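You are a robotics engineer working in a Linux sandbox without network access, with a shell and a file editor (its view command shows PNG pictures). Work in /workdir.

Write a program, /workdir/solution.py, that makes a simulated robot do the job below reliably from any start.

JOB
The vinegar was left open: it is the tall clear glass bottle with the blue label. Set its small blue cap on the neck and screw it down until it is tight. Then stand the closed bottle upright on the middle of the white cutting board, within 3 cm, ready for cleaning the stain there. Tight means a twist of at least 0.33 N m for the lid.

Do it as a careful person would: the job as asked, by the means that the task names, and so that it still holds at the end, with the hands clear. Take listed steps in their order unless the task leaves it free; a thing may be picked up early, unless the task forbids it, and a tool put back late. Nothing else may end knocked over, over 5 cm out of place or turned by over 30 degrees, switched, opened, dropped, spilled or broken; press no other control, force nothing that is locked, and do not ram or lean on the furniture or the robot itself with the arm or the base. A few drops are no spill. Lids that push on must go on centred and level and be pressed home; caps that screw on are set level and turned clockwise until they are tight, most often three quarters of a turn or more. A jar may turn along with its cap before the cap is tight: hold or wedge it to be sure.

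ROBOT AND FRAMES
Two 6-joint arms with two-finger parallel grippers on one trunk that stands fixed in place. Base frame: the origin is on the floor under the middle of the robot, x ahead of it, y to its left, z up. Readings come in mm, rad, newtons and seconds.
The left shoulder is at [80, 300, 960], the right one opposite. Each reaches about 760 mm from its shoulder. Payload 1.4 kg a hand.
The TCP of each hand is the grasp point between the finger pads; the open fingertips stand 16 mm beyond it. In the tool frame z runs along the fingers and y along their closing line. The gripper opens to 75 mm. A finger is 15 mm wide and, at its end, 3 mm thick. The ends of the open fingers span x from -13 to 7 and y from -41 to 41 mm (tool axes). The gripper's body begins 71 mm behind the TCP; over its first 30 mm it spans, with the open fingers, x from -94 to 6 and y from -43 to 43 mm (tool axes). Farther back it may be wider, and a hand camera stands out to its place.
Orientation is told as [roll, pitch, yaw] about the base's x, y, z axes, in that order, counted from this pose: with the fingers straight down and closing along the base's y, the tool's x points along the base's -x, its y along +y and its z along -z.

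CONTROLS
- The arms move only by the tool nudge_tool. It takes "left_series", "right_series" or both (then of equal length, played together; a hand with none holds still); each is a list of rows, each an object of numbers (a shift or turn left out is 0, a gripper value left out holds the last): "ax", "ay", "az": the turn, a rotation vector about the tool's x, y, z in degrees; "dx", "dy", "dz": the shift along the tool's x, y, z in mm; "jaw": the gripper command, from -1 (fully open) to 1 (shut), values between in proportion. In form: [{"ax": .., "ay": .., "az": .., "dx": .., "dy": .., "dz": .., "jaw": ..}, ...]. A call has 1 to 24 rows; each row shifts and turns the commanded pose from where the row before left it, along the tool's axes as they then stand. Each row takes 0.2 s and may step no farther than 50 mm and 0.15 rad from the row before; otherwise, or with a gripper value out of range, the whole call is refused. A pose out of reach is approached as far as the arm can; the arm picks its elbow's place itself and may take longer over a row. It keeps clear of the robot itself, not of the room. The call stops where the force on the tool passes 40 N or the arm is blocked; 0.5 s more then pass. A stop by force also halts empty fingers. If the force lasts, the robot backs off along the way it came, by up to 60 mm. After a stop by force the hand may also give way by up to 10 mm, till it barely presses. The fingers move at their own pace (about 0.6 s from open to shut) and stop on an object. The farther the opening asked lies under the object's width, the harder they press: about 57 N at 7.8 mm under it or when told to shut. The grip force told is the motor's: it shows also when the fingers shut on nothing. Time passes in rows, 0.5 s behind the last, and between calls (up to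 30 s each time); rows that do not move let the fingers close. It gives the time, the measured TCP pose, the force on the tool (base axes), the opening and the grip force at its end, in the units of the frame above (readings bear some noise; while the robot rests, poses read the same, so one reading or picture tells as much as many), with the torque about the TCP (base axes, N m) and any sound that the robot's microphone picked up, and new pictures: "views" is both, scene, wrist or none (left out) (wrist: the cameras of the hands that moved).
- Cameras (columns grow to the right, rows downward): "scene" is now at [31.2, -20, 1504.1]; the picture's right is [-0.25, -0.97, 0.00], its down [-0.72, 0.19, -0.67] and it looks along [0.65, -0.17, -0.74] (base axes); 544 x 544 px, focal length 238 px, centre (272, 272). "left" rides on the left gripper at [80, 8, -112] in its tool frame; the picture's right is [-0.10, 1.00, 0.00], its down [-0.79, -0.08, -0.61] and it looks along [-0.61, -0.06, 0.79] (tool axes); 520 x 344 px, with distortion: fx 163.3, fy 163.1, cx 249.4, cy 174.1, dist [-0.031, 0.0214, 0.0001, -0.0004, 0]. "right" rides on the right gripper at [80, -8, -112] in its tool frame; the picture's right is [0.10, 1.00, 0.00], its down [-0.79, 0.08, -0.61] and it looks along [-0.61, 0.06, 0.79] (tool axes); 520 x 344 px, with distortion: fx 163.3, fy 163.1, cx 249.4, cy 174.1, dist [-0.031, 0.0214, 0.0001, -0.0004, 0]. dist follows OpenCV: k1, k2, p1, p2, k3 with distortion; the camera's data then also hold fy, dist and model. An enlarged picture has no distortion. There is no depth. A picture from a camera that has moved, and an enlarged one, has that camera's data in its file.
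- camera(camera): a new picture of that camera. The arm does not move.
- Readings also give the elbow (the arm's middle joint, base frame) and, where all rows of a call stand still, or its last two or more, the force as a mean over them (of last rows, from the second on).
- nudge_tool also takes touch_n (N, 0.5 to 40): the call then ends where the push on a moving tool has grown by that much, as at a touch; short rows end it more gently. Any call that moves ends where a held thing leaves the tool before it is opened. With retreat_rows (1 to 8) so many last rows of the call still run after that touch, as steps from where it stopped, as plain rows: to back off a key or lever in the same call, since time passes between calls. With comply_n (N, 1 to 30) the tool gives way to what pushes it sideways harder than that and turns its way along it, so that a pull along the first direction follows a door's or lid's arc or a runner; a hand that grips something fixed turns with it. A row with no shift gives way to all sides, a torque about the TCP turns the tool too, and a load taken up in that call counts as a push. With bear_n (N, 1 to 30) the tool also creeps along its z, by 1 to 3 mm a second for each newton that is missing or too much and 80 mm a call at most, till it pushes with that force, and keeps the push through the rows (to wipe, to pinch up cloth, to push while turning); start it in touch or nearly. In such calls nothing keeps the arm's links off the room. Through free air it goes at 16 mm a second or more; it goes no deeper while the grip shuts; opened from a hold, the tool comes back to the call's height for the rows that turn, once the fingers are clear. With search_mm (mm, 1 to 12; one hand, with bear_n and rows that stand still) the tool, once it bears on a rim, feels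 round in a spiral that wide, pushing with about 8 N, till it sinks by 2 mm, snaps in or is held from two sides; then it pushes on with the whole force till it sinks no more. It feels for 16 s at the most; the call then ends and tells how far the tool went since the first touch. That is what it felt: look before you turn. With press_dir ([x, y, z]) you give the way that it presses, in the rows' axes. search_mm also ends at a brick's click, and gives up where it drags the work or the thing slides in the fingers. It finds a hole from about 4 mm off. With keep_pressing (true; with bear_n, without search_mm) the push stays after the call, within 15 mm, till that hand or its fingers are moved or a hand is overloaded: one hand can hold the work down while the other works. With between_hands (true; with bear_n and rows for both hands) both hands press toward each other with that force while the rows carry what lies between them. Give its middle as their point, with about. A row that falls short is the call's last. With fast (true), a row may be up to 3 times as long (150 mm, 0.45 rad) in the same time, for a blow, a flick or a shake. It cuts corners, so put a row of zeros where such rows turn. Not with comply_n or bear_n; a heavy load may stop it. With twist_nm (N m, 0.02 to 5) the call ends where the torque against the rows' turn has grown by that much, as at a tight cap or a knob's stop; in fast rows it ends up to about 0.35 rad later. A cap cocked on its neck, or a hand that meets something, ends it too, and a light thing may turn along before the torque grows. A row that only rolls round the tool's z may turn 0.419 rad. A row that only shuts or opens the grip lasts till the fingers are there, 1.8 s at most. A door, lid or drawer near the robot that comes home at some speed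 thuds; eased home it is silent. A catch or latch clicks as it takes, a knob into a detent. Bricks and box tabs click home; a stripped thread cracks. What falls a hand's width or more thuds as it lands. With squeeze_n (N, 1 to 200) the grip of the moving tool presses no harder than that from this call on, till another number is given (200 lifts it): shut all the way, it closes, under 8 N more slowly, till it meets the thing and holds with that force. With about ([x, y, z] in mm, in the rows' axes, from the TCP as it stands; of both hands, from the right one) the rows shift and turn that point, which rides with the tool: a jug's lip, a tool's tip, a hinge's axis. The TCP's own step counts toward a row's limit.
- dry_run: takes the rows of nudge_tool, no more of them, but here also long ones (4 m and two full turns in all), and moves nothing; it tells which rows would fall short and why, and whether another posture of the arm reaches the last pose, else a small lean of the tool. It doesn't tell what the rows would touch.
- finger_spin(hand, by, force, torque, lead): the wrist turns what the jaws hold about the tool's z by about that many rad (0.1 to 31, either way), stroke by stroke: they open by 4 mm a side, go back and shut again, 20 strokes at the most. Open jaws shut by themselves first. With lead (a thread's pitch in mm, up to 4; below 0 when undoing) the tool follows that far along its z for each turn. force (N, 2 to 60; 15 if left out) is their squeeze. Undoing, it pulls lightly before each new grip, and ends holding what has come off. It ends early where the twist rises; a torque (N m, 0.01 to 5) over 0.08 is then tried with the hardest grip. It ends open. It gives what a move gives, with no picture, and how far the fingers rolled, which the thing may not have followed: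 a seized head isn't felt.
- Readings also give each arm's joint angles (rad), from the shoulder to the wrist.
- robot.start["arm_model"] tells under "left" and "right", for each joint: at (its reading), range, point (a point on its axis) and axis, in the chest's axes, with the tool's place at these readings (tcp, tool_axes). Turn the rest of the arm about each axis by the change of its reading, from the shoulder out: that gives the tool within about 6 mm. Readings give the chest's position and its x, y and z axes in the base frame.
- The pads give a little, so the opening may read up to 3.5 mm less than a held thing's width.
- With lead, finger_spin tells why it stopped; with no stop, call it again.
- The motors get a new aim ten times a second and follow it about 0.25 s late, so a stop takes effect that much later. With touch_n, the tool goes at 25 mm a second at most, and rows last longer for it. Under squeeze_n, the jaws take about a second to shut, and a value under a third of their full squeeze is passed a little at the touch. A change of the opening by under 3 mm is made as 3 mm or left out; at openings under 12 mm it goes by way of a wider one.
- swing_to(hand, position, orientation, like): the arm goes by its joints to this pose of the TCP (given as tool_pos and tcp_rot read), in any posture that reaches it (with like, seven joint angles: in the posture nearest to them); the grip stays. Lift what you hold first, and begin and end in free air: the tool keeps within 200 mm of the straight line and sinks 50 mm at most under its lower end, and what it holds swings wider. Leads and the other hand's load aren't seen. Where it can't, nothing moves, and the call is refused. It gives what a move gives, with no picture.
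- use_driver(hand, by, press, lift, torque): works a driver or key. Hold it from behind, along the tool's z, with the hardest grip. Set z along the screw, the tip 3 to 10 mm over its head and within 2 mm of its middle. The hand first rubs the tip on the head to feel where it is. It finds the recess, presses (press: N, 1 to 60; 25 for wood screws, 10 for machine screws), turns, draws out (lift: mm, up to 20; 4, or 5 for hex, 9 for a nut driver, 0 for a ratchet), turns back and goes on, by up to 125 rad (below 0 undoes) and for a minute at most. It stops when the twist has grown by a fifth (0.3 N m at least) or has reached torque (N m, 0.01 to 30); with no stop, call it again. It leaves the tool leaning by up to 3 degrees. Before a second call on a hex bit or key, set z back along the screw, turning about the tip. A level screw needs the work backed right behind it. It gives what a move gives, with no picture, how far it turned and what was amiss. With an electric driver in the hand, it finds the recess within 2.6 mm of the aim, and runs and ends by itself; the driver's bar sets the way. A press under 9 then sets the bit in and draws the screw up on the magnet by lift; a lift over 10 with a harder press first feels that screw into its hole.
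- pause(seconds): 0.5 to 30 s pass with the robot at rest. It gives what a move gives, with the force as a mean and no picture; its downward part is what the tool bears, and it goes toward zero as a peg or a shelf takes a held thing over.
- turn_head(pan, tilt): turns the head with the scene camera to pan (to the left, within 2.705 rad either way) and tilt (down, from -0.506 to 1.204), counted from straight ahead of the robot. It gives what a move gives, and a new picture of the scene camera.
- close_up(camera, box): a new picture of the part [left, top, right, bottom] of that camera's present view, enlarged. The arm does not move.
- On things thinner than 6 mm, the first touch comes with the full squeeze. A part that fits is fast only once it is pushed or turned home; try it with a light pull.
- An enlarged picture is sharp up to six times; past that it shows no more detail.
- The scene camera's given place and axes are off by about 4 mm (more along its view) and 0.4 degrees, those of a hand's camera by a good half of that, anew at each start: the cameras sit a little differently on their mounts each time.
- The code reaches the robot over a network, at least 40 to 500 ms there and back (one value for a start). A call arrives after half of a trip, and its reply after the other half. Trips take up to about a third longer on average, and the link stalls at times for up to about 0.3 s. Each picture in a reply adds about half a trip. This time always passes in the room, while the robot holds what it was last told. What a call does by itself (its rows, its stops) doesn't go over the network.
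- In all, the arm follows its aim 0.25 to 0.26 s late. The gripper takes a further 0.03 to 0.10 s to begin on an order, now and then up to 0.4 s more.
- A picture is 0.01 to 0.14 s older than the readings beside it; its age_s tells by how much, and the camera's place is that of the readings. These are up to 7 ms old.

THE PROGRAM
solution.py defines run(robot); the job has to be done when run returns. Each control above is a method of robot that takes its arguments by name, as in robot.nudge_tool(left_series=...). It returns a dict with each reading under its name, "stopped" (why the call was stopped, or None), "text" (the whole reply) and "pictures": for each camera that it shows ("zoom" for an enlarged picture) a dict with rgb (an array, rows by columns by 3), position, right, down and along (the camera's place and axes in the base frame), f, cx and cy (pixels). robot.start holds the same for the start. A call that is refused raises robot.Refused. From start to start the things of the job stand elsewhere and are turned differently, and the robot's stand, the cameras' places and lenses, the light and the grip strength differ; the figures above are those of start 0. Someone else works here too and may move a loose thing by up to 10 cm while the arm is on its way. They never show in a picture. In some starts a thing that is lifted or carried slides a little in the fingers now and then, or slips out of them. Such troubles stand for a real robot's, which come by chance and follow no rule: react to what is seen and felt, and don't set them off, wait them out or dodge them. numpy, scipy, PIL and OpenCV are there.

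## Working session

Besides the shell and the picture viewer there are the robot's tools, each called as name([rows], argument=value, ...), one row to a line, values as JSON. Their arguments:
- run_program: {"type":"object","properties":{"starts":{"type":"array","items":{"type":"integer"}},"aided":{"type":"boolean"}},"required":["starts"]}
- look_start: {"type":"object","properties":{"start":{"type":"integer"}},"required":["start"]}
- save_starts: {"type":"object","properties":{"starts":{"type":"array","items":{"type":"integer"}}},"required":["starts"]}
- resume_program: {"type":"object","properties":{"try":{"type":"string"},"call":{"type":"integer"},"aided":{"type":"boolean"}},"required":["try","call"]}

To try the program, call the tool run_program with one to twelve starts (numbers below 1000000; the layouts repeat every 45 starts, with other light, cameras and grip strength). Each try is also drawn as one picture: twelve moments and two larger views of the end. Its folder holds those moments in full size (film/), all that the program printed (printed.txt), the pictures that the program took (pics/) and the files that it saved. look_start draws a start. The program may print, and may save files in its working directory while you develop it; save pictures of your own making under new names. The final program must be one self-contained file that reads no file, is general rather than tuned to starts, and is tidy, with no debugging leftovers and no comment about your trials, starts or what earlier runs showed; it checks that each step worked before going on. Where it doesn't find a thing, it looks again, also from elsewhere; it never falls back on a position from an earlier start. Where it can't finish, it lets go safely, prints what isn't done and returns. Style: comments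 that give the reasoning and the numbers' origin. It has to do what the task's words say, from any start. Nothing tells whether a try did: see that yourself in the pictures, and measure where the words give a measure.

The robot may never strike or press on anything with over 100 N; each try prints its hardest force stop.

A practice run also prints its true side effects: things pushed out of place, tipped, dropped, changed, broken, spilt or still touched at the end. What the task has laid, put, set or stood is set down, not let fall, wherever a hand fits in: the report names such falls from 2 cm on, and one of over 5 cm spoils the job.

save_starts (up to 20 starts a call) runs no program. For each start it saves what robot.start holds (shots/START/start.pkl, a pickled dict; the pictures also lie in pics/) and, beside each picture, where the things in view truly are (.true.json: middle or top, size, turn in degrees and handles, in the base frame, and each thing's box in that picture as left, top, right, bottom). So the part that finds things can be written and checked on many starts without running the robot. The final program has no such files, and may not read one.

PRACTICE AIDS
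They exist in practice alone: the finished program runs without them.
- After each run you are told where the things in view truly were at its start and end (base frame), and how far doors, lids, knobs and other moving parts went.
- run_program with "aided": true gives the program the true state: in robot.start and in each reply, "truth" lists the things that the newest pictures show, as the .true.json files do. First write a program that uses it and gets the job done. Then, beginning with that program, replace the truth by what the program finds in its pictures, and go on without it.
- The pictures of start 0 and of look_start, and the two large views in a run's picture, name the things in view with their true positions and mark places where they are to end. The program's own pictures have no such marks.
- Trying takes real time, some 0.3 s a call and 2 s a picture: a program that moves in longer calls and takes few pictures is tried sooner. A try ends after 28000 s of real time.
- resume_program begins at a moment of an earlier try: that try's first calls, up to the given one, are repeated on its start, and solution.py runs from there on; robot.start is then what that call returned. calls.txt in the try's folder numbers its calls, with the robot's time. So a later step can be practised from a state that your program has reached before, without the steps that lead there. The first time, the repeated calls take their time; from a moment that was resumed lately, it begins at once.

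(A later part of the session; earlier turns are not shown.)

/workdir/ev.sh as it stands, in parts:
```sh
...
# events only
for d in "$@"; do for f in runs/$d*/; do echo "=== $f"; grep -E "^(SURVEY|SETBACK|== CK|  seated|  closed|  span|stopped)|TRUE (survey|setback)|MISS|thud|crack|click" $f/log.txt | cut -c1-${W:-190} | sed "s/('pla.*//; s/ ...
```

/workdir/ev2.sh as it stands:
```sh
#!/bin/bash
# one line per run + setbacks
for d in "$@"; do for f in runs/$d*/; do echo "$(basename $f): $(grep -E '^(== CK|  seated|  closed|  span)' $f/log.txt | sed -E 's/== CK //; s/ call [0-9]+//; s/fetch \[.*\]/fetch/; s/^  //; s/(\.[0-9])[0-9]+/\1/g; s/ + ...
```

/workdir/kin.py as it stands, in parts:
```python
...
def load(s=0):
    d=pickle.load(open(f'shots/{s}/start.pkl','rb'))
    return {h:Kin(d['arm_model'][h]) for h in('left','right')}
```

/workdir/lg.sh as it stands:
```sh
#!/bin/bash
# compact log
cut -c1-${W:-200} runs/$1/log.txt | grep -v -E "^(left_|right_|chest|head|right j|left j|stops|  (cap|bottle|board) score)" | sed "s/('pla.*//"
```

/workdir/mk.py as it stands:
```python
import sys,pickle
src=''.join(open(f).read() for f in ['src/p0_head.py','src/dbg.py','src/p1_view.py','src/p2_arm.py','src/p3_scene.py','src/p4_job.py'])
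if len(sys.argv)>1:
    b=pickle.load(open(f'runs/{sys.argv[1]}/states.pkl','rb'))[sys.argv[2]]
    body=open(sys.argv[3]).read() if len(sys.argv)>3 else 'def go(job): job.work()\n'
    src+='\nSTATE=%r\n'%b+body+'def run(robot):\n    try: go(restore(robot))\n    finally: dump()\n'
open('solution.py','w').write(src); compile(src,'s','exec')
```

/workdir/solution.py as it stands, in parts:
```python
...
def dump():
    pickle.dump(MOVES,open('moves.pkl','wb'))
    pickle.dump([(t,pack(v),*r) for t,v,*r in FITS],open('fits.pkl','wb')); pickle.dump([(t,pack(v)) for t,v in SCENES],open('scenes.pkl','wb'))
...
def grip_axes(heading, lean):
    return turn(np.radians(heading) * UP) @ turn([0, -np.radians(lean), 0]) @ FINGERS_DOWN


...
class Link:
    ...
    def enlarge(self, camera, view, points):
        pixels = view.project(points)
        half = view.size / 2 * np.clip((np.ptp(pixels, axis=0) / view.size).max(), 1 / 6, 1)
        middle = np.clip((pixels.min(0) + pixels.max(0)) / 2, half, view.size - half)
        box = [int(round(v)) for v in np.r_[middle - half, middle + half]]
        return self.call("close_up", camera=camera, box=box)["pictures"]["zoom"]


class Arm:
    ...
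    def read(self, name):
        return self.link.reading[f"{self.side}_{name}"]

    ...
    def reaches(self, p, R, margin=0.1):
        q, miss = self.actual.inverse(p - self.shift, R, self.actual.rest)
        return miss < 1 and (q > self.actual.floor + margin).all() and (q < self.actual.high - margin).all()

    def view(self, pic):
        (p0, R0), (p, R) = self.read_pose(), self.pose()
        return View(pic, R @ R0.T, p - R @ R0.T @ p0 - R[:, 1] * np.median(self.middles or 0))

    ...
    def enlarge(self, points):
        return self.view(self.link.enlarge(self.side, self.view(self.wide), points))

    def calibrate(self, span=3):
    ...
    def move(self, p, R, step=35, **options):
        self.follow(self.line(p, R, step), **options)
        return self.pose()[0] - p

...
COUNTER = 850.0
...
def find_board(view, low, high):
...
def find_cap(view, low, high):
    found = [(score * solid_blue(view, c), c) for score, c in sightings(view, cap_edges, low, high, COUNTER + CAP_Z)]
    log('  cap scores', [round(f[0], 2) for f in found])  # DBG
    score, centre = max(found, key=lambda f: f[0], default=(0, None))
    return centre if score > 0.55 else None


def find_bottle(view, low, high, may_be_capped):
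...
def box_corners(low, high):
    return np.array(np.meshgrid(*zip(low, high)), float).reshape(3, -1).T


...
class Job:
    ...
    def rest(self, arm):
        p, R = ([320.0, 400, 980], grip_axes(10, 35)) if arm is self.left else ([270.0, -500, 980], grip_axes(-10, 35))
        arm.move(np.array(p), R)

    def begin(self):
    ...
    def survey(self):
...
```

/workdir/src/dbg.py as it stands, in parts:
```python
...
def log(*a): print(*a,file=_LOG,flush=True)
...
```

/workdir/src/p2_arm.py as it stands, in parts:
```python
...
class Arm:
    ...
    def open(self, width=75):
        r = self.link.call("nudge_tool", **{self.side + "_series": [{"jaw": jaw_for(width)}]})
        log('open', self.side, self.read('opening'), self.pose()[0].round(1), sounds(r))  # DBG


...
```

```bash
cd /workdir; W=170 ./lg.sh 032_start40 | awk '/closed/{exit} {a[NR]=$0} END{for(i=NR-42;i<NR;i++)print a[i]}'
```

```text
open left 47.7 [ 598.9   85.  1083. ] 
   TRUE stroke ('con', [602.0, 78.0, 967.0], -69.0, 0) ('lid', [603.0, 78.0, 1079.0], 72.0, 0) 
132 190s l [ 598.   83. 1082.] h10 l65 e [ 0.  -0.5 -2.1] a [-0.  -0.1 -0.1] ld 0.0 Fz -6.2 Tz -0.09 o 47.7   
  fit 13 screwed_cap [ 598.65   82.32 1078.82] [-0.65 -1.45 -1.05] [0. 0.] 0.80 [1. 1. 1.]
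grip left 30.8 30.3 [ 598.8   83.2 1081.8] 
136 195s l [ 599.   84. 1081.] h1 l65 e [ 0.4  1.3 -0.4] a [ 0.1 -0.4  0.6] ld 0.0 Fz 5.0 Tz 0.1 o 30.8   
  twist 0 0.08
137 196s l [ 600.   85. 1081.] h-9 l65 e [ 0.7  0.7 -0.5] a [ 0.2 -0.2  0.4] ld 0.0 Fz 4.4 Tz 0.09 o 30.8   
  twist -10 0.05
138 198s l [ 600.   85. 1081.] h-20 l65 e [ 0.2  0.5 -0.8] a [ 0.3 -0.3  0.2] ld 0.0 Fz 2.5 Tz 0.09 o 30.8   
  twist -20 0.06
139 200s l [ 600.   85. 1081.] h-30 l65 e [ 0.1  0.3 -1.2] a [0.4 0.2 0. ] ld 0.0 Fz 4.1 Tz 0.09 o 31.0   
  twist -30 0.08
140 201s l [ 600.   85. 1080.] h-40 l65 e [-0.1 -0.1 -1.5] a [ 0.5 -0.  -0.2] ld 0.0 Fz 0.4 Tz 0.05 o 30.8   
  twist -40 0.01
141 203s l [ 600.   85. 1080.] h-49 l65 e [ 0.4  0.  -1.4] a [ 0.6 -0.   0.4] ld 0.0 Fz 0.2 Tz 0.18 o 30.8   
  twist -50 0.10
142 205s l [ 601.   85. 1081.] h-59 l65 e [ 1.2  0.3 -1.1] a [ 0.2 -0.1  0.9] ld 0.0 Fz -0.3 Tz 0.28 o 30.8   
  twist -60 0.23
143 207s l [ 601.   84. 1082.] h-59 l65 e [-0.1 -0.7  1.3] a [ 0.1 -0.2 -0. ] ld 0.0 Fz -0.1 Tz 0.18 o 30.8   
open left 47.9 [ 601.7   83.9 1081.1] 
   TRUE stroke ('con', [602.0, 78.0, 967.0], -69.0, 0) ('lid', [603.0, 78.0, 1078.0], 3.0, 0) 
146 212s l [ 600.   83. 1081.] h10 l65 e [ 1.4 -0.6 -1.3] a [-0.   0.2  0.1] ld 0.0 Fz -4.8 Tz -0.09 o 47.9   
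  fit 14 screwed_cap [ 598.36   82.74 1078.24] [-1.04 -1.39 -0.58] [0. 0.] 0.77 [1. 1. 1.]
149 214s l [ 599.   82. 1077.] h10 l65 e [ 1.5 -0.4 -5.2] a [ 0.1  0.3 -0. ] ld 0.0 Fz 0.6 Tz -0.03 o 47.9   
150 216s l [ 598.   82. 1081.] h10 l65 e [ 0.9 -0.4 -0.8] a [-0.   0.   0.1] ld 0.2 Fz -3.5 Tz 0.0 o 47.9   
grip left 30.8 30.4 [ 598.    82.2 1081.8] 
152 220s l [ 599.   85. 1080.] h2 l66 e [ 1.2  2.4 -1.4] a [-0.2 -0.6  2.1] ld 0.2 Fz 4.5 Tz 0.54 o 30.8   
  twist 0 0.45
grip left 30.6 53.1 [ 599.3   84.9 1080.2] 
154 222s r [599.  87. 939.] h74 l70 e [-1.   1.1 -0.4] a [0.  0.  0.1] ld 0.0 Fz 3.5 Tz -0.57 o 64.4 el 0.74  
155 223s l [ 600.   84. 1080.] h-2 l65 e [ 0.7  0.5 -1.4] a [ 0.4 -0.4  0.5] ld 0.2 Fz 4.4 Tz 0.71 o 30.6   
  twist -2 0.60
156 224s l [ 599.   84. 1080.] h-2 l65 e [ 0.5 -0.3 -1.3] a [ 0.4 -0.3 -0.2] ld 0.2 Fz 0.4 Tz 0.22 o 30.6   
157 225s r [601.  85. 939.] h74 l70 e [ 1.  -0.5 -0.2] a [ 0.1  0.1 -0.3] ld 0.0 Fz -2.5 Tz -0.32 o 64.4 el 0.73  
158 226s l [ 599.   83. 1081.] h-1 l65 e [ 0.3 -0.7 -1.1] a [ 0.6  0.  -0.4] ld 0.2 Fz -0.6 Tz -0.19 o 30.6   
159 227s r [600.  85. 940.] h74 l70 e [-0.  -0.2  0.1] a [ 0.1  0.  -0.1] ld 0.0 Fz 0.4 Tz 0.09 o 64.4 el 0.74  
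160 229s l [ 599.   84. 1081.] h-0 l65 e [0.3 1.1 0.2] a [ 0.2 -0.   0.1] ld 0.2 Fz 0.1 Tz 0.08 o 30.6   
open left 47.5 [ 599.5   84.5 1080.9] 
   TRUE stroke ('con', [602.0, 78.0, 967.0], -68.0, 0) ('lid', [602.0, 79.0, 1078.0], -7.0, 0) 
  fit 15 cap [ 598.91   84.33 1078.38] [0.02 1.24 0.13] [1.36 0.67] 0.69 [1. 1. 1. 1.]
  fit 16 ring [ 598.84   84.2  1066.84] [-0.07  0.05 -0.02] [0. 0.] 0.63 [1. 1. 1. 1.]
```

```bash
cd /workdir; cat > tw.py <<'EOF'
import sys,glob,re
for d in sorted(sum((glob.glob(f'runs/{a}_*') for a in sys.argv[1:]),[])):
    out=[]; L=R=0; yaws=[]
    for l in open(d+'/log.txt'):
        m=re.match(r'\d+ \d+s ([lr]) .*Tz (\S+)',l)
        if m and m[1]=='l': L=float(m[2])
        if l.startswith('  twist'): t=float(l.split()[2]); out.append('%d'%round(100*t)); fin=(L,L-2*t)
        if 'TRUE stroke' in l:
            out.append('|'); m=re.findall(r"\], (-?[\d.]+), (\d+)\)",l); yaws.append((float(m[1][0])-float(m[0][0])) if len(m)>1 else 0)
        if 'TRUE seated' in l:
            m=re.findall(r"\], (-?[\d.]+), (\d+)\)",l); yaws=[(float(m[1][0])-float(m[0][0])) if len(m)>1 else 0]
    tot=sum((a-b+20)%360-20 for a,b in zip(yaws,yaws[1:]))
    print(d[9:].ljust(10),' '.join(out)[-75:].rjust(75),'L %.2f R %.2f'%fin,'turned',tot)
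EOF
python3 tw.py 030 031 032
```

```text
start1     8 4 6 | 6 7 -1 8 5 6 5 | 2 9 6 11 3 9 5 | 12 10 9 7 1 18 36 | 36 47 58 68 | L 0.73 R -0.63 turned 265.0
start11    4 0 1 0 | 3 10 4 3 0 4 1 | 5 4 11 4 5 4 3 | 8 6 9 6 0 12 31 | 35 52 59 61 | L 0.73 R -0.49 turned 267.0
start12        3 11 5 3 4 | 5 4 6 7 5 4 1 | 3 6 8 3 7 5 -3 | 7 6 4 7 5 12 40 | 52 62 | L 0.68 R -0.56 turned 267.0
start14    4 4 2 4 | 4 4 12 14 9 3 3 | 7 10 5 7 8 8 7 | 4 7 2 11 4 20 44 | 55 56 104 | L 1.14 R -0.94 turned 271.0
start15       2 2 5 6 10 | 6 5 7 7 4 6 1 | 7 7 6 14 4 -1 3 | 5 4 0 6 2 13 27 | 43 63 | L 0.67 R -0.59 turned 265.0
start3     6 | 5 11 4 4 6 4 | 4 7 2 7 3 5 | 10 5 3 10 0 1 | 8 5 6 7 14 30 | 34 55 60 | L 0.65 R -0.55 turned 263.0
start7        -3 5 2 2 6 | 2 6 9 3 1 8 3 | 12 11 5 7 4 4 6 | 8 2 4 8 5 17 34 | 53 69 | L 0.76 R -0.62 turned 266.0
start8        7 3 7 4 0 | 7 1 1 9 3 3 6 | 6 7 7 10 10 0 3 | 1 4 6 14 2 17 35 | 52 60 | L 0.70 R -0.50 turned 268.0
start16      1 7 4 5 5 | 3 5 3 6 5 6 1 | 6 4 4 5 4 4 4 | 6 2 3 9 10 13 32 | 51 58 65 | L 0.70 R -0.60 turned 268.0
start17    12 0 3 8 | 7 0 7 8 4 5 3 | 3 1 4 8 7 4 4 | 4 9 2 4 12 10 26 | 42 56 56 67 | L 0.72 R -0.62 turned 269.0
start18    3 | 7 4 4 7 4 1 10 | 2 5 4 8 6 3 8 | 5 2 1 8 11 27 35 45 53 56 | 34 50 64 | L 0.68 R -0.60 turned 267.0
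start20     8 8 2 1 1 | 10 11 8 10 13 4 7 | 7 8 5 12 1 9 5 | 4 7 8 8 4 11 32 | 46 61 | L 0.72 R -0.50 turned 265.0
start21    -1 4 10 6 7 | 3 7 11 10 2 5 7 | 2 5 4 11 1 2 1 | 10 6 7 11 5 4 30 | 42 64 | L 0.72 R -0.56 turned 266.0
start22     -2 -1 0 -2 | 7 0 4 6 7 6 1 | 7 3 5 6 14 7 7 | 4 7 6 3 1 14 29 | 42 58 64 | L 0.70 R -0.58 turned 268.0
start23      3 4 5 1 1 | 14 4 5 4 6 5 9 | 8 3 1 1 6 6 1 | 8 4 8 4 7 10 29 | 42 57 67 | L 0.72 R -0.62 turned 266.0
start25       9 8 8 3 1 | 7 10 10 8 6 6 2 | 6 4 8 6 -1 2 7 | 4 10 9 7 1 9 28 | 52 64 | L 0.68 R -0.60 turned 265.0
start26    6 1 -2 | 8 8 6 14 4 4 7 | 6 6 6 6 1 0 0 | 5 6 7 3 2 6 10 | 15 32 43 52 66 | L 0.63 R -0.69 turned 262.0
start27     1 1 | 11 8 10 2 9 7 | 7 5 6 1 0 -2 | 12 4 10 5 14 4 | 4 9 12 25 51 56 64 | L 0.69 R -0.59 turned 263.0
start29         4 7 7 9 4 | 1 0 3 9 6 3 3 | 6 2 6 3 0 7 8 | 4 5 12 9 4 10 24 | 46 65 | L 0.75 R -0.55 turned 264.0
start30     11 3 6 5 | 10 4 7 10 -1 4 10 | 8 4 10 4 3 6 2 | 6 7 10 1 4 11 32 | 52 63 | L 0.71 R -0.55 turned 266.0
start1001   3 -1 2 2 1 | 11 2 8 7 3 0 0 | 9 11 10 6 -1 4 1 | 6 4 3 2 4 12 39 | 57 72 | L 0.75 R -0.69 turned 269.0
start2002        3 6 4 0 4 | 6 3 9 7 9 2 7 | 3 8 10 7 5 1 1 | 6 3 6 9 4 9 33 | 45 64 | L 0.74 R -0.54 turned 265.0
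start3003      4 6 3 7 5 | 6 1 8 7 8 5 6 | 6 5 11 6 10 8 4 | 4 6 5 9 7 14 29 | 45 61 | L 0.68 R -0.54 turned 265.0
start33      1 7 10 7 0 | 4 8 11 9 4 1 8 | 7 3 4 3 4 6 -2 | 6 3 12 5 5 19 40 | 52 62 | L 0.68 R -0.56 turned 267.0
start35    3 5 8 2 | 7 -2 3 -2 6 4 | 3 6 4 4 2 -1 | 7 6 10 4 -3 6 | 6 13 14 34 56 60 | L 0.66 R -0.54 turned 262.0
start37    4 10 11 1 | 4 7 6 7 4 1 -3 | 8 4 9 3 10 3 -2 | 11 8 6 4 10 26 39 48 52 60 | L 0.68 R -0.52 turned 263.0
start38    5 3 8 7 | 5 7 7 3 4 4 2 | 5 -1 9 8 6 5 8 | 7 8 6 5 12 14 33 | 33 48 57 76 | L 0.73 R -0.79 turned 264.0
start39          10 1 3 3 8 | 4 4 7 5 5 4 4 | 5 0 3 5 5 6 5 | 8 9 5 4 7 9 29 | 45 63 | L 0.74 R -0.52 turned 265.0
start40        8 1 0 5 -1 | 2 3 -4 3 3 3 3 | 8 8 3 3 6 4 1 | 8 5 6 8 1 10 23 | 45 60 | L 0.71 R -0.49 turned 264.0
start41     10 8 | 7 12 12 11 7 8 7 | 1 7 5 11 1 5 6 | 8 7 8 5 6 12 29 | 47 59 59 67 | L 0.69 R -0.65 turned 267.0
start42         7 3 6 7 4 | 1 2 8 3 2 8 1 | 8 4 8 11 2 2 2 | 7 5 3 8 5 11 30 | 48 63 | L 0.68 R -0.58 turned 266.0
start43        3 2 4 5 3 | 4 7 4 10 1 0 1 | 11 4 4 7 2 -3 3 | 8 4 1 7 3 9 29 | 50 63 | L 0.70 R -0.56 turned 265.0
```

run_program(starts=[101,202,303,404,505,606,707,808,909,1010,1111,1212])

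```text
start 101: the program ran to its end; ended at 229 s after 178 calls; force stops 0; side effects: none; picture: runs/033_start101/film.png
truly, at the start (base frame, mm): condiment bottle middle [598.0, 112.0, 966.0], turned -41.0 degrees; board top [610.0, -263.0, 861.0], turned 100.0 degrees; plastic board middle [610.0, -263.0, 855.0], turned 100.0 degrees; lid middle [620.0, 230.0, 859.0], turned -90.0 degrees
truly, at the end (base frame, mm): condiment bottle middle [611.0, -265.0, 977.0], turned -66.0 degrees; board top [610.0, -263.0, 861.0], turned 100.0 degrees; lid middle [611.0, -265.0, 1089.0], turned -28.0 degrees; plastic board middle [610.0, -263.0, 855.0], turned 100.0 degrees
truly, parts that move: top drawer unit drawer slides from 0 (shut) to 663 (open) mm: 0 at the start, 0 to 0 on the way, 0 at the end; kettle switch turns from 0 (shut) to 14 (open) degrees: 0 at the start, 0 to 0 on the way, 0 at the end; right pot cupboard door turns from 0 (shut) to 108 (open) degrees: 0 at the start, 0 to 0 on the way, 0 at the end; second drawer unit drawer slides from 0 (shut) to 663 (open) mm: 0 at the start, 0 to 0 on the way, 0 at the end
Done

start 202: the program ran to its end; ended at 292 s after 228 calls; force stops 0; side effects: none; picture: runs/033_start202/film.png
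truly, at the start (base frame, mm): condiment bottle middle [657.0, 46.0, 966.0], turned 157.0 degrees; board top [665.0, -176.0, 861.0], turned -91.0 degrees; lid middle [620.0, 180.0, 859.0], turned -90.0 degrees; plastic board middle [665.0, -176.0, 855.0], turned -91.0 degrees
truly, at the end (base frame, mm): condiment bottle middle [671.0, -177.0, 977.0], turned 127.0 degrees; board top [665.0, -176.0, 861.0], turned -91.0 degrees
truly, parts that move: kettle switch turns from 0 (shut) to 14 (open) degrees: 0 at the start, 0 to 0 on the way, 0 at the end; right pot cupboard door turns from 0 (shut) to 108 (open) degrees: 0 at the start, 0 to 0 on the way, 0 at the end; top drawer unit drawer slides from 0 (shut) to 663 (open) mm: 0 at the start, 0 to 0 on the way, 0 at the end; second drawer unit drawer slides from 0 (shut) to 663 (open) mm: 0 at the start, 0 to 0 on the way, 0 at the end
Done

start 303: the program ran to its end; ended at 369 s after 233 calls; force stops 0; side effects: none; picture: runs/033_start303/film.png
truly, at the start (base frame, mm): condiment bottle middle [666.0, 46.0, 966.0], turned 160.0 degrees; board top [618.0, -222.0, 861.0], turned 75.0 degrees; plastic board middle [618.0, -222.0, 855.0], turned 75.0 degrees; lid middle [620.0, 180.0, 859.0], turned -90.0 degrees
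truly, at the end (base frame, mm): condiment bottle middle [630.0, -223.0, 977.0], turned 122.0 degrees; board top [618.0, -222.0, 861.0], turned 75.0 degrees
truly, parts that move: kettle switch turns from 0 (shut) to 14 (open) degrees: 0 at the start, 0 to 0 on the way, 0 at the end; right pot cupboard door turns from 0 (shut) to 108 (open) degrees: 0 at the start, 0 to 0 on the way, 0 at the end; top drawer unit drawer slides from 0 (shut) to 663 (open) mm: 0 at the start, 0 to 0 on the way, 0 at the end; second drawer unit drawer slides from 0 (shut) to 663 (open) mm: 0 at the start, 0 to 0 on the way, 0 at the end
Done

start 404: the program ran to its end; ended at 323 s after 210 calls; force stops 0; side effects: none; picture: runs/033_start404/film.png
truly, at the start (base frame, mm): condiment bottle middle [701.0, 128.0, 966.0], turned 28.0 degrees; board top [623.0, -120.0, 861.0], turned 101.0 degrees; lid middle [620.0, 180.0, 859.0], turned -90.0 degrees; plastic board middle [623.0, -120.0, 855.0], turned 101.0 degrees
truly, at the end (base frame, mm): condiment bottle middle [623.0, -119.0, 977.0], turned 4.0 degrees; board top [623.0, -120.0, 861.0], turned 101.0 degrees
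truly, parts that move: kettle switch turns from 0 (shut) to 14 (open) degrees: 0 at the start, 0 to 0 on the way, 0 at the end; right pot cupboard door turns from 0 (shut) to 108 (open) degrees: 0 at the start, 0 to 0 on the way, 0 at the end; top drawer unit drawer slides from 0 (shut) to 663 (open) mm: 0 at the start, 0 to 0 on the way, 0 at the end
Done

start 505: the program ran to its end; ended at 280 s after 226 calls; force stops 0; side effects: none; picture: runs/033_start505/film.png
truly, at the start (base frame, mm): condiment bottle middle [659.0, 157.0, 966.0], turned -36.0 degrees; board top [590.0, -180.0, 861.0], turned -90.0 degrees; lid middle [570.0, 180.0, 859.0], turned -90.0 degrees; plastic board middle [590.0, -180.0, 855.0], turned -90.0 degrees; top drawer unit drawer middle [773.0, -340.0, 726.0], slid to 0.0 (shut 0.0, open 663.0); left pot cupboard door middle [489.0, 409.0, 460.0], turned to 0.0 degrees (shut 0.0, open 108.0)
truly, at the end (base frame, mm): condiment bottle middle [596.0, -185.0, 977.0], turned -56.0 degrees; board top [590.0, -180.0, 861.0], turned -90.0 degrees
truly, parts that move: top drawer unit drawer slides from 0 (shut) to 663 (open) mm: 0 at the start, 0 to 0 on the way, 0 at the end; left pot cupboard door turns from 0 (shut) to 108 (open) degrees: 0 at the start, 0 to 0 on the way, 0 at the end; kettle switch turns from 0 (shut) to 14 (open) degrees: 0 at the start, 0 to 0 on the way, 0 at the end; right pot cupboard door turns from 0 (shut) to 108 (open) degrees: 0 at the start, 0 to 0 on the way, 0 at the end; second drawer unit drawer slides from 0 (shut) to 663 (open) mm: 0 at the start, 0 to 0 on the way, 0 at the end
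Done

start 606: the program ran to its end; ended at 371 s after 210 calls; force stops 0; side effects: none; picture: runs/033_start606/film.png
truly, at the start (base frame, mm): condiment bottle middle [694.0, 125.0, 966.0], turned -95.0 degrees; board top [587.0, -270.0, 861.0], turned -93.0 degrees; plastic board middle [587.0, -270.0, 855.0], turned -93.0 degrees; lid middle [620.0, 180.0, 859.0], turned -90.0 degrees
truly, at the end (base frame, mm): condiment bottle middle [592.0, -271.0, 977.0], turned -131.0 degrees; board top [587.0, -270.0, 861.0], turned -93.0 degrees; lid middle [592.0, -271.0, 1089.0], turned -26.0 degrees; plastic board middle [587.0, -270.0, 855.0], turned -93.0 degrees
truly, parts that move: kettle switch turns from 0 (shut) to 14 (open) degrees: 0 at the start, 0 to 0 on the way, 0 at the end; right pot cupboard door turns from 0 (shut) to 108 (open) degrees: 0 at the start, 0 to 0 on the way, 0 at the end; top drawer unit drawer slides from 0 (shut) to 663 (open) mm: 0 at the start, 0 to 0 on the way, 0 at the end; second drawer unit drawer slides from 0 (shut) to 663 (open) mm: 0 at the start, 0 to 0 on the way, 0 at the end
Done

start 707: the program ran to its end; ended at 252 s after 204 calls; force stops 0; side effects: none; picture: runs/033_start707/film.png
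truly, at the start (base frame, mm): condiment bottle middle [651.0, 37.0, 966.0], turned -45.0 degrees; plastic board middle [568.0, -355.0, 855.0], turned -90.0 degrees; lid middle [570.0, 130.0, 859.0], turned -90.0 degrees; top drawer unit drawer middle [773.0, -390.0, 726.0], slid to 0.0 (shut 0.0, open 663.0); left pot cupboard door middle [489.0, 359.0, 460.0], turned to 0.0 degrees (shut 0.0, open 108.0)
truly, at the end (base frame, mm): condiment bottle middle [576.0, -356.0, 977.0], turned -91.0 degrees; board top [568.0, -355.0, 861.0], turned -91.0 degrees; plastic board middle [568.0, -355.0, 855.0], turned -91.0 degrees; lid middle [576.0, -356.0, 1089.0], turned -39.0 degrees
truly, parts that move: top drawer unit drawer slides from 0 (shut) to 663 (open) mm: 0 at the start, 0 to 0 on the way, 0 at the end; left pot cupboard door turns from 0 (shut) to 108 (open) degrees: 0 at the start, 0 to 0 on the way, 0 at the end; kettle switch turns from 0 (shut) to 14 (open) degrees: 0 at the start, 0 to 0 on the way, 0 at the end; right pot cupboard door turns from 0 (shut) to 108 (open) degrees: 0 at the start, 0 to 0 on the way, 0 at the end; second drawer unit drawer slides from 0 (shut) to 663 (open) mm: 0 at the start, 0 to 0 on the way, 0 at the end
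Done

start 808: the program ran to its end; ended at 211 s after 168 calls; force stops 0; side effects: none; picture: runs/033_start808/film.png
truly, at the start (base frame, mm): condiment bottle middle [597.0, 69.0, 966.0], turned -146.0 degrees; board top [609.0, -203.0, 861.0], turned 97.0 degrees; plastic board middle [609.0, -203.0, 855.0], turned 97.0 degrees; lid middle [620.0, 180.0, 859.0], turned -90.0 degrees
truly, at the end (base frame, mm): condiment bottle middle [613.0, -203.0, 977.0], turned -172.0 degrees; board top [609.0, -203.0, 861.0], turned 97.0 degrees
truly, parts that move: kettle switch turns from 0 (shut) to 14 (open) degrees: 0 at the start, 0 to 0 on the way, 0 at the end; right pot cupboard door turns from 0 (shut) to 108 (open) degrees: 0 at the start, 0 to 0 on the way, 0 at the end; top drawer unit drawer slides from 0 (shut) to 663 (open) mm: 0 at the start, 0 to 0 on the way, 0 at the end; second drawer unit drawer slides from 0 (shut) to 663 (open) mm: 0 at the start, 0 to 0 on the way, 0 at the end
Done

start 909: the program ran to its end; ended at 335 s after 252 calls; force stops 0; side effects: none; picture: runs/033_start909/film.png
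truly, at the start (base frame, mm): condiment bottle middle [699.0, 90.0, 966.0], turned -79.0 degrees; board top [657.0, -203.0, 861.0], turned 99.0 degrees; lid middle [620.0, 180.0, 859.0], turned -90.0 degrees; plastic board middle [657.0, -203.0, 855.0], turned 99.0 degrees
truly, at the end (base frame, mm): condiment bottle middle [657.0, -203.0, 977.0], turned -111.0 degrees; board top [657.0, -203.0, 861.0], turned 99.0 degrees
truly, parts that move: kettle switch turns from 0 (shut) to 14 (open) degrees: 0 at the start, 0 to 0 on the way, 0 at the end; right pot cupboard door turns from 0 (shut) to 108 (open) degrees: 0 at the start, 0 to 0 on the way, 0 at the end; top drawer unit drawer slides from 0 (shut) to 663 (open) mm: 0 at the start, 0 to 0 on the way, 0 at the end; second drawer unit drawer slides from 0 (shut) to 663 (open) mm: 0 at the start, 0 to 0 on the way, 0 at the end
Done

start 1010: the program ran to its end; ended at 333 s after 209 calls; force stops 0; side effects: none; picture: runs/033_start1010/film.png
truly, at the start (base frame, mm): condiment bottle middle [646.0, 63.0, 966.0], turned -67.0 degrees; board top [629.0, -232.0, 861.0], turned 90.0 degrees; lid middle [570.0, 180.0, 859.0], turned -90.0 degrees; plastic board middle [629.0, -232.0, 855.0], turned 90.0 degrees; top drawer unit drawer middle [773.0, -340.0, 726.0], slid to 0.0 (shut 0.0, open 663.0); left pot cupboard door middle [489.0, 409.0, 460.0], turned to 0.0 degrees (shut 0.0, open 108.0)
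truly, at the end (base frame, mm): condiment bottle middle [634.0, -237.0, 977.0], turned -97.0 degrees; board top [629.0, -232.0, 861.0], turned 89.0 degrees
truly, parts that move: top drawer unit drawer slides from 0 (shut) to 663 (open) mm: 0 at the start, 0 to 0 on the way, 0 at the end; left pot cupboard door turns from 0 (shut) to 108 (open) degrees: 0 at the start, 0 to 0 on the way, 0 at the end; kettle switch turns from 0 (shut) to 14 (open) degrees: 0 at the start, 0 to 0 on the way, 0 at the end; right pot cupboard door turns from 0 (shut) to 108 (open) degrees: 0 at the start, 0 to 0 on the way, 0 at the end; second drawer unit drawer slides from 0 (shut) to 663 (open) mm: 0 at the start, 0 to 0 on the way, 0 at the end
Done

start 1111: the program ran to its end; ended at 338 s after 233 calls; force stops 0; side effects: none; picture: runs/033_start1111/film.png
truly, at the start (base frame, mm): condiment bottle middle [696.0, 150.0, 966.0], turned -130.0 degrees; board top [626.0, -83.0, 861.0], turned 83.0 degrees; lid middle [620.0, 180.0, 859.0], turned -90.0 degrees; plastic board middle [626.0, -83.0, 855.0], turned 83.0 degrees
truly, at the end (base frame, mm): condiment bottle middle [629.0, -83.0, 977.0], turned -155.0 degrees; board top [626.0, -83.0, 861.0], turned 82.0 degrees
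truly, parts that move: kettle switch turns from 0 (shut) to 14 (open) degrees: 0 at the start, 0 to 0 on the way, 0 at the end; right pot cupboard door turns from 0 (shut) to 108 (open) degrees: 0 at the start, 0 to 0 on the way, 0 at the end; left pot cupboard door turns from 0 (shut) to 108 (open) degrees: 0 at the start, 0 to 0 on the way, 0 at the end; top drawer unit drawer slides from 0 (shut) to 663 (open) mm: 0 at the start, 0 to 0 on the way, 0 at the end
Done

start 1212: the program ran to its end; ended at 273 s after 201 calls; force stops 0; side effects: none; picture: runs/033_start1212/film.png
truly, at the start (base frame, mm): condiment bottle middle [629.0, 73.0, 966.0], turned -143.0 degrees; board top [614.0, -181.0, 861.0], turned 96.0 degrees; plastic board middle [614.0, -181.0, 855.0], turned 96.0 degrees; lid middle [620.0, 180.0, 859.0], turned -90.0 degrees
truly, at the end (base frame, mm): condiment bottle middle [616.0, -184.0, 977.0], turned -168.0 degrees; board top [614.0, -181.0, 861.0], turned 96.0 degrees
truly, parts that move: kettle switch turns from 0 (shut) to 14 (open) degrees: 0 at the start, 0 to 0 on the way, 0 at the end; right pot cupboard door turns from 0 (shut) to 108 (open) degrees: 0 at the start, 0 to 0 on the way, 0 at the end; top drawer unit drawer slides from 0 (shut) to 663 (open) mm: 0 at the start, 0 to 0 on the way, 0 at the end
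Done
```

```bash
cd /workdir; cp -r src src_v33; ./ev2.sh 033; python3 tw.py 033 | cut -c1-10,50-; grep -h SURVEY runs/033_*/log.txt | sed -E 's/np.float64//; s/array//; s/ +/ /g; s/(\.[0-9])[0-9]+/\1/g' | cut -c1-140 | head -60
```

```text
033_start101: close pick span 80 15 -55 seated? [ 1.3 -0.2 14.9] 0.2  closed? [-0.6 0.2 11.4] [1.3 0.7] deliver 
033_start1010: fetch close pick span 80 15 -55 seated? [ 0.9 -0.3 15.0] 0.6  closed? [-1.3 0.2 11.5] [0.7 0.0] deliver 
033_start1111: pick fetch close pick span 80 15 -55 seated? [ 1.0 -0.2 14.5 ] 0.1  closed? [-0.2 0.4 11.4] [1.5 0.2] deliver 
033_start1212: fetch close pick span 80 15 -55 seated? [ 0.9 -0.1 14.4 ] 1.4  closed? [ 0.6 0.2 11.6] [0.3 0.7] deliver 
033_start202: fetch close pick span 80 15 -55 seated? [ 1.0 -0.1 14.5] 0.5  closed? [ 0.0 0.1 11.1] [ 1.6 -0.1] deliver setback deliver 
     SETBACK the right hand was stopped: stopped (right hand): the held thing left the tool; the commanded pose is now the measured one
033_start303: fetch setback fetch close pick span 80 15 -55 seated? [ 0.6 -0.1 14.6] 1.0  closed? [ 0.7 0.2 11.4] [0.8 0.7] deliver 
     SETBACK the left hand was stopped: stopped (left hand): the held thing left the tool; the commanded pose is now the measured one
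033_start404: fetch close pick span 80 15 -55 seated? [ 0.7 0.1 14.6] 0.1  closed? [-0.6 0.2 11.3] [1.0 0.4] deliver 
033_start505: fetch setback fetch close pick span 80 15 -55 seated? [ 1.0 -0.2 14.7] 0.3  closed? [ 0.4 0.0 11.4] [ 1.5 -0.0] deliver 
     SETBACK the bottle slipped from the fingers
033_start606: fetch close pick span 80 15 -55 seated? [ 1.4 -0.0 14.9] 0.2  closed? [ 0.3 0.3 11.7] [0.5 0.6] deliver 
033_start707: fetch close pick span 80 15 -55 seated? [ 1.4 -0.3 14.8] 0.5  closed? [ 0.4 0.0 11.4] [1.7 0.3] deliver 
033_start808: close pick span 80 15 -55 seated? [ 0.3 -0.0 15.0] 0.4  closed? [-0.7 0.3 11.6] [0.4 0.3] deliver 
033_start909: fetch fetch close pick span 80 15 -55 seated? [ 1.3 -0.2 14.9] 0.1  closed? [ 0.5 0.1 11.8 ] [0.5 0.4] deliver 
start101   11 10 10 3 -1 -4 12 6 1 5 7 28 54 69 L 0.75 R -0.63 turned 0
start1010  7 6 4 3 4 8 7 10 12 7 13 29 43 58 66 L 0.67 R -0.65 turned 0
start1111  2 4 1 10 8 3 5 7 7 24 47 56 53 55 73 L 0.89 R -0.57 turned 0
start1212  11 10 6 -1 5 7 4 5 10 -2 17 33 50 61 L 0.73 R -0.49 turned 0
start202   4 9 7 12 7 8 3 9 9 8 6 5 17 35 57 61 L 0.71 R -0.51 turned 0
start303  6 4 3 6 10 -2 6 7 6 4 6 7 17 33 57 70 L 0.75 R -0.65 turned 0
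start404   -3 9 4 1 3 14 3 7 13 7 9 35 52 59 77 L 0.76 R -0.78 turned 0
start505  5 6 7 7 -1 -2 10 6 6 10 3 12 37 54 60 L 0.68 R -0.52 turned 0
start606   6 7 -1 6 7 12 12 9 17 10 14 35 51 61 L 0.69 R -0.53 turned 0
start707  9 6 9 8 4 3 5 6 4 10 9 14 16 28 47 60 L 0.69 R -0.51 turned 0
start808   4 5 11 6 8 1 7 8 11 10 3 15 32 46 64 L 0.71 R -0.57 turned 0
start909   3 12 3 -1 1 10 7 3 11 13 12 33 53 67 L 0.72 R -0.62 turned 0
SURVEY edge 512.0 board (([ 615.6, -268.7]), (0.1)) ring [ 597. 110.5 1066. ] capped False cap [621. 227.5 859. ]
SURVEY edge 512.0 board (([ 615.6, -268.7]), (0.1)) ring [ 600. 110.5 1066. ] capped True cap None
SURVEY edge 512.0 board (([ 615.6, -268.7]), (0.1)) ring [ 615.3 -269.2 1077. ] capped True cap None
SURVEY edge 458.0 board (([ 632.5, -234.4]), (0.0)) ring [ 645. 65.5 1066. ] capped False cap [567. 182.5 859. ]
SURVEY edge 458.0 board (([ 632.5, -234.4]), (0.0)) ring [ 585. 67. 1066.] capped False cap [567. 182.5 859. ]
SURVEY edge 458.0 board (([ 632.5, -234.4]), (0.0)) ring [ 589.5 68.5 1066. ] capped True cap None
SURVEY edge 458.0 board (([ 632.5, -234.4]), (0.0)) ring [ 640.2 -240.0 1077. ] capped True cap None
SURVEY edge 508.0 board (([628.0, -89.4]), (-0.1)) ring [ 696.5 145. 1066. ] capped False cap [620. 175. 859.]
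SURVEY edge 508.0 board (([628.0, -89.4]), (-0.1)) ring [ 696.5 145. 1066. ] capped False cap [593. 274. 859.]
SURVEY edge 508.0 board (([628.0, -89.4]), (-0.1)) ring [ 566. 125.5 1066. ] capped False cap [593. 274. 859.]
SURVEY edge 508.0 board (([628.0, -89.4]), (-0.1)) ring [ 567.5 125.5 1066. ] capped True cap None
SURVEY edge 508.0 board (([628.0, -89.4]), (-0.1)) ring [ 630.4 -88.3 1077. ] capped True cap None
SURVEY edge 516.0 board (([ 624.5, -185.5]), (0.1)) ring [ 634. 73. 1066.] capped False cap [626.5 178. 859. ]
SURVEY edge 516.0 board (([ 624.5, -185.5]), (0.1)) ring [ 598. 83.5 1066. ] capped False cap [625. 178. 859.]
SURVEY edge 516.0 board (([ 624.5, -185.5]), (0.1)) ring [ 599.5 83.5 1066. ] capped True cap None
SURVEY edge 516.0 board (([ 624.5, -185.5]), (0.1)) ring [ 622.1 -184.4 1077. ] capped True cap None
SURVEY edge 514.0 board (([ 675.4, -183.5]), (-0.0)) ring [ 660.5 41.5 1066. ] capped False cap [624.5 173.5 859. ]
SURVEY edge 514.0 board (([ 675.4, -183.5]), (-0.0)) ring [ 585.5 76. 1066. ] capped False cap [623. 173.5 859. ]
SURVEY edge 514.0 board (([ 672.4, -183.4 ]), (-0.0)) ring [ 588.5 76. 1066. ] capped True cap None
SURVEY edge 514.0 board (([ 672.4, -183.4 ]), (-0.0)) ring [ 584. 76. 1066.] capped True cap None
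SURVEY edge 514.0 board (([ 672.4, -183.4 ]), (-0.0)) ring [ 675.8 -182.9 1077. ] capped True cap None
SURVEY edge 512.0 board (([ 625.2, -227.1]), (-0.2)) ring [ 667.5 44.5 1066. ] capped False cap [621. 176.5 859. ]
SURVEY edge 512.0 board (([ 625.2, -227.1]), (-0.2)) ring [ 675. 46. 1066.] capped False cap [621. 176.5 859. ]
SURVEY edge 512.0 board (([ 625.2, -227.1]), (-0.2)) ring [ 589.5 82. 1066. ] capped False cap [621. 176.5 859. ]
SURVEY edge 512.0 board (([ 625.2, -227.1]), (-0.2)) ring [ 589.5 76. 1066. ] capped True cap None
SURVEY edge 512.0 board (([ 624.8, -228.7]), (-0.2)) ring [ 634.3 -228.3 1077. ] capped True cap None
SURVEY edge 508.0 board (([ 623.8, -121.0]), (0.2)) ring [ 701. 130. 1066.] capped False cap [618.5 181. 859. ]
SURVEY edge 508.0 board (([ 623.8, -121.0]), (0.2)) ring [ 594.5 83.5 1066. ] capped False cap [618.5 181. 859. ]
SURVEY edge 508.0 board (([ 623.8, -121.0]), (0.2)) ring [ 597.5 83.5 1066. ] capped True cap None
SURVEY edge 508.0 board (([ 623.8, -121.0]), (0.2)) ring [ 623.1 -120.0 1077. ] capped True cap None
SURVEY edge 462.0 board (([ 594.5, -183.4]), (0.0)) ring [ 656.5 158.5 1066. ] capped False cap [568. 179.5 859. ]
SURVEY edge 462.0 board (([ 594.5, -183.4]), (0.0)) ring [ 635.5 142. 1066. ] capped False cap [566.5 179.5 859. ]
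SURVEY edge 462.0 board (([ 594.5, -183.4]), (0.0)) ring [ 587.5 80.5 1066. ] capped False cap [566.5 179.5 859. ]
SURVEY edge 462.0 board (([ 594.5, -183.4]), (0.0)) ring [ 589. 80.5 1066. ] capped True cap None
SURVEY edge 462.0 board (([ 594.5, -183.4]), (0.0)) ring [ 598.7 -185.9 1077. ] capped True cap None
SURVEY edge 510.0 board (([ 590.6 , -264.7]), (-0.0)) ring [ 697. 134.5 1066. ] capped False cap [620.5 190. 859. ]
SURVEY edge 510.0 board (([ 590.6 , -264.7]), (-0.0)) ring [ 589. 82. 1066.] capped False cap [620.5 190. 859. ]
SURVEY edge 510.0 board (([ 590.6 , -264.7]), (-0.0)) ring [ 592. 82. 1066.] capped True cap None
SURVEY edge 510.0 board (([ 590.6 , -264.7]), (-0.0)) ring [ 595.8 -267.8 1077. ] capped True cap None
SURVEY edge 462.0 board (([ 573.5, -360.4]), (0.0)) ring [ 653.5 35.5 1066. ] capped False cap [571. 127. 859.]
SURVEY edge 462.0 board (([ 573.5, -360.4]), (0.0)) ring [ 557.5 29.5 1066. ] capped False cap [572.5 127. 859. ]
SURVEY edge 462.0 board (([ 573.5, -360.4]), (0.0)) ring [ 560.5 29.5 1066. ] capped True cap None
SURVEY edge 462.0 board (([ 573.5, -360.4]), (0.0)) ring [ 581.2 -361.4 1077. ] capped True cap None
SURVEY edge 508.0 board (([ 608.2, -206.4]), (0.1)) ring [ 593. 67. 1066.] capped False cap [618.5 176.5 859. ]
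SURVEY edge 508.0 board (([ 608.2, -206.4]), (0.1)) ring [ 594.5 67. 1066. ] capped True cap None
SURVEY edge 508.0 board (([ 608.2, -206.4]), (0.1)) ring [ 608.5 -203.4 1077. ] capped True cap None
SURVEY edge 502.0 board (([ 651.0, -208.7]), (0.1)) ring [ 692. 86.5 1066. ] capped False cap [614. 176.5 859. ]
SURVEY edge 502.0 board (([ 651.0, -208.7]), (0.1)) ring [ 584. 77.5 1066. ] capped False cap [614. 176.5 859. ]
SURVEY edge 504.0 board (([ 651.4, -206.1]), (0.1)) ring [ 587.5 73. 1066. ] capped False cap [613. 176.5 859. ]
SURVEY edge 502.0 board (([ 651.0, -208.7]), (0.1)) ring [ 591.5 73. 1066. ] capped True cap None
SURVEY edge 502.0 board (([ 651.0, -208.7]), (0.1)) ring [ 649.5 -206.3 1077. ] capped True cap None
```

```bash
cd /workdir; cat > /tmp/t.py <<'EOF'
import os,pickle,numpy as np
S={}; os.chdir('/tmp/w'); exec(open('/workdir/solution.py').read(),S); os.chdir('/workdir'); globals().update(S)
class Rb: start=pickle.load(open('shots/0/start.pkl','rb'))
job=Job(Rb)
for arm,ys,hs in((job.left,(330,),(-45,-30,-15)),(job.right,(-300,),(0,15,30,45))):
  for y in ys:
    for h in hs:
      for lean in (45,55,65):
        print(arm.side,y,h,lean,[ ''.join('x' if arm.reaches(np.array([x,y,z],float),grip_axes(h,lean)) else '.' for x in (380,420,460,500,540)) for z in (1050,1100,1150,1200)])
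print(np.degrees(job.left.actual.low),np.degrees(job.left.actual.high))
EOF
python3 /tmp/t.py
```

```text
left 330 -45 45 ['xxxxx', 'xxxx.', '.....', '.....']
left 330 -45 55 ['xxxxx', 'xxxxx', 'xxxx.', '.....']
left 330 -45 65 ['xxxxx', 'xxxxx', 'xxxxx', 'xxxx.']
left 330 -30 45 ['xxxxx', 'xxxxx', 'xxxx.', '.....']
left 330 -30 55 ['xxxxx', 'xxxxx', 'xxxxx', 'xxxx.']
left 330 -30 65 ['xxxxx', 'xxxxx', 'xxxxx', 'xxxxx']
left 330 -15 45 ['xxxxx', 'xxxxx', 'xxxx.', 'xx...']
left 330 -15 55 ['xxxxx', 'xxxxx', 'xxxxx', 'xxxx.']
left 330 -15 65 ['xxxxx', 'xxxxx', 'xxxxx', 'xxxxx']
right -300 0 45 ['xxxxx', 'xxxxx', 'xxxxx', 'xxx..']
right -300 0 55 ['xxxxx', 'xxxxx', 'xxxxx', 'xxxxx']
right -300 0 65 ['xxxxx', 'xxxxx', 'xxxxx', 'xxxxx']
right -300 15 45 ['xxxxx', 'xxxxx', 'xxxx.', 'xx...']
right -300 15 55 ['xxxxx', 'xxxxx', 'xxxxx', 'xxxxx']
right -300 15 65 ['xxxxx', 'xxxxx', 'xxxxx', 'xxxxx']
right -300 30 45 ['xxxxx', 'xxxxx', 'xxxx.', '.....']
right -300 30 55 ['xxxxx', 'xxxxx', 'xxxxx', 'xxxx.']
right -300 30 65 ['xxxxx', 'xxxxx', 'xxxxx', 'xxxxx']
right -300 45 45 ['xxxxx', 'xxxxx', '.x...', '.....']
right -300 45 55 ['xxxxx', 'xxxxx', 'xxxx.', '.....']
right -300 45 65 ['xxxxx', 'xxxxx', 'xxxxx', 'xxxx.']
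[-148.  -88.    2.  -88.    2. -118.] [173. 118. 175.  88. 178. 118.]
```

```bash
cd /workdir; python3 mk.py; cat >> solution.py <<'EOF'

def run(robot):
    job=Job(robot); job.begin(); job.survey()
    try:
        for arm,y,h,strips in ((job.left,330,-30,[(-110,380),(100,380),(-110,150),(-600,120)]),(job.right,-300,15,[(-110,380),(100,380),(-110,150),(-600,120)])):
            arm.move(np.array([job.edge-70,y,1120.]),grip_axes(h,45)); arm.calibrate()
            SCENES.append((arm.side+'wide',arm.view(arm.wide)))
            for y0,y1 in strips:
                low,high=(job.edge-20,y0),(job.edge+340,y1)
                v=arm.enlarge(box_corners((*low,COUNTER),(*high,COUNTER+250))); SCENES.append((arm.side,v))
                log(arm.side,y0,y1,'board',find_board(v,low,high) if y0<-400 else '','bottle',find_bottle(v,low,high,False),'cap',find_cap(v,low,high))
            job.rest(arm)
    finally: dump()
EOF
```

```text
(no output)
```

run_program(starts=[7,20,33], aided=true)

```text
start 7: the program ran to its end; ended at 45 s after 30 calls; force stops 0; side effects: none; picture: runs/034_start7/film.png
truly, at the start (base frame, mm): condiment bottle middle [675.0, 30.0, 966.0], turned 140.0 degrees; board top [640.0, -180.0, 861.0], turned -90.0 degrees; lid middle [620.0, 180.0, 859.0], turned -90.0 degrees; plastic board middle [640.0, -180.0, 855.0], turned -90.0 degrees
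truly, at the end (base frame, mm): condiment bottle middle [675.0, 30.0, 966.0], turned 140.0 degrees; board top [640.0, -180.0, 861.0], turned -90.0 degrees; lid middle [620.0, 180.0, 859.0], turned -90.0 degrees

start 20: the program ran to its end; ended at 37 s after 30 calls; force stops 0; side effects: none; picture: runs/034_start20/film.png
truly, at the start (base frame, mm): condiment bottle middle [646.0, 63.0, 966.0], turned -67.0 degrees; board top [629.0, -232.0, 861.0], turned 90.0 degrees; lid middle [570.0, 180.0, 859.0], turned -90.0 degrees; plastic board middle [629.0, -232.0, 855.0], turned 90.0 degrees; top drawer unit drawer middle [773.0, -340.0, 726.0], slid to 0.0 (shut 0.0, open 663.0); left pot cupboard door middle [489.0, 409.0, 460.0], turned to 0.0 degrees (shut 0.0, open 108.0)
truly, at the end (base frame, mm): condiment bottle middle [646.0, 63.0, 966.0], turned -67.0 degrees; board top [629.0, -232.0, 861.0], turned 90.0 degrees; lid middle [570.0, 180.0, 859.0], turned -90.0 degrees
truly, parts that move: top drawer unit drawer slides from 0 (shut) to 663 (open) mm: 0 at the start, 0 to 0 on the way, 0 at the end; left pot cupboard door turns from 0 (shut) to 108 (open) degrees: 0 at the start, 0 to 0 on the way, 0 at the end

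start 33: the program ran to its end; ended at 42 s after 30 calls; force stops 0; side effects: none; picture: runs/034_start33/film.png
truly, at the start (base frame, mm): condiment bottle middle [666.0, 46.0, 966.0], turned 160.0 degrees; board top [618.0, -222.0, 861.0], turned 75.0 degrees; plastic board middle [618.0, -222.0, 855.0], turned 75.0 degrees; lid middle [620.0, 180.0, 859.0], turned -90.0 degrees
truly, at the end (base frame, mm): condiment bottle middle [666.0, 46.0, 966.0], turned 160.0 degrees; board top [618.0, -222.0, 861.0], turned 75.0 degrees; lid middle [620.0, 180.0, 859.0], turned -90.0 degrees
```

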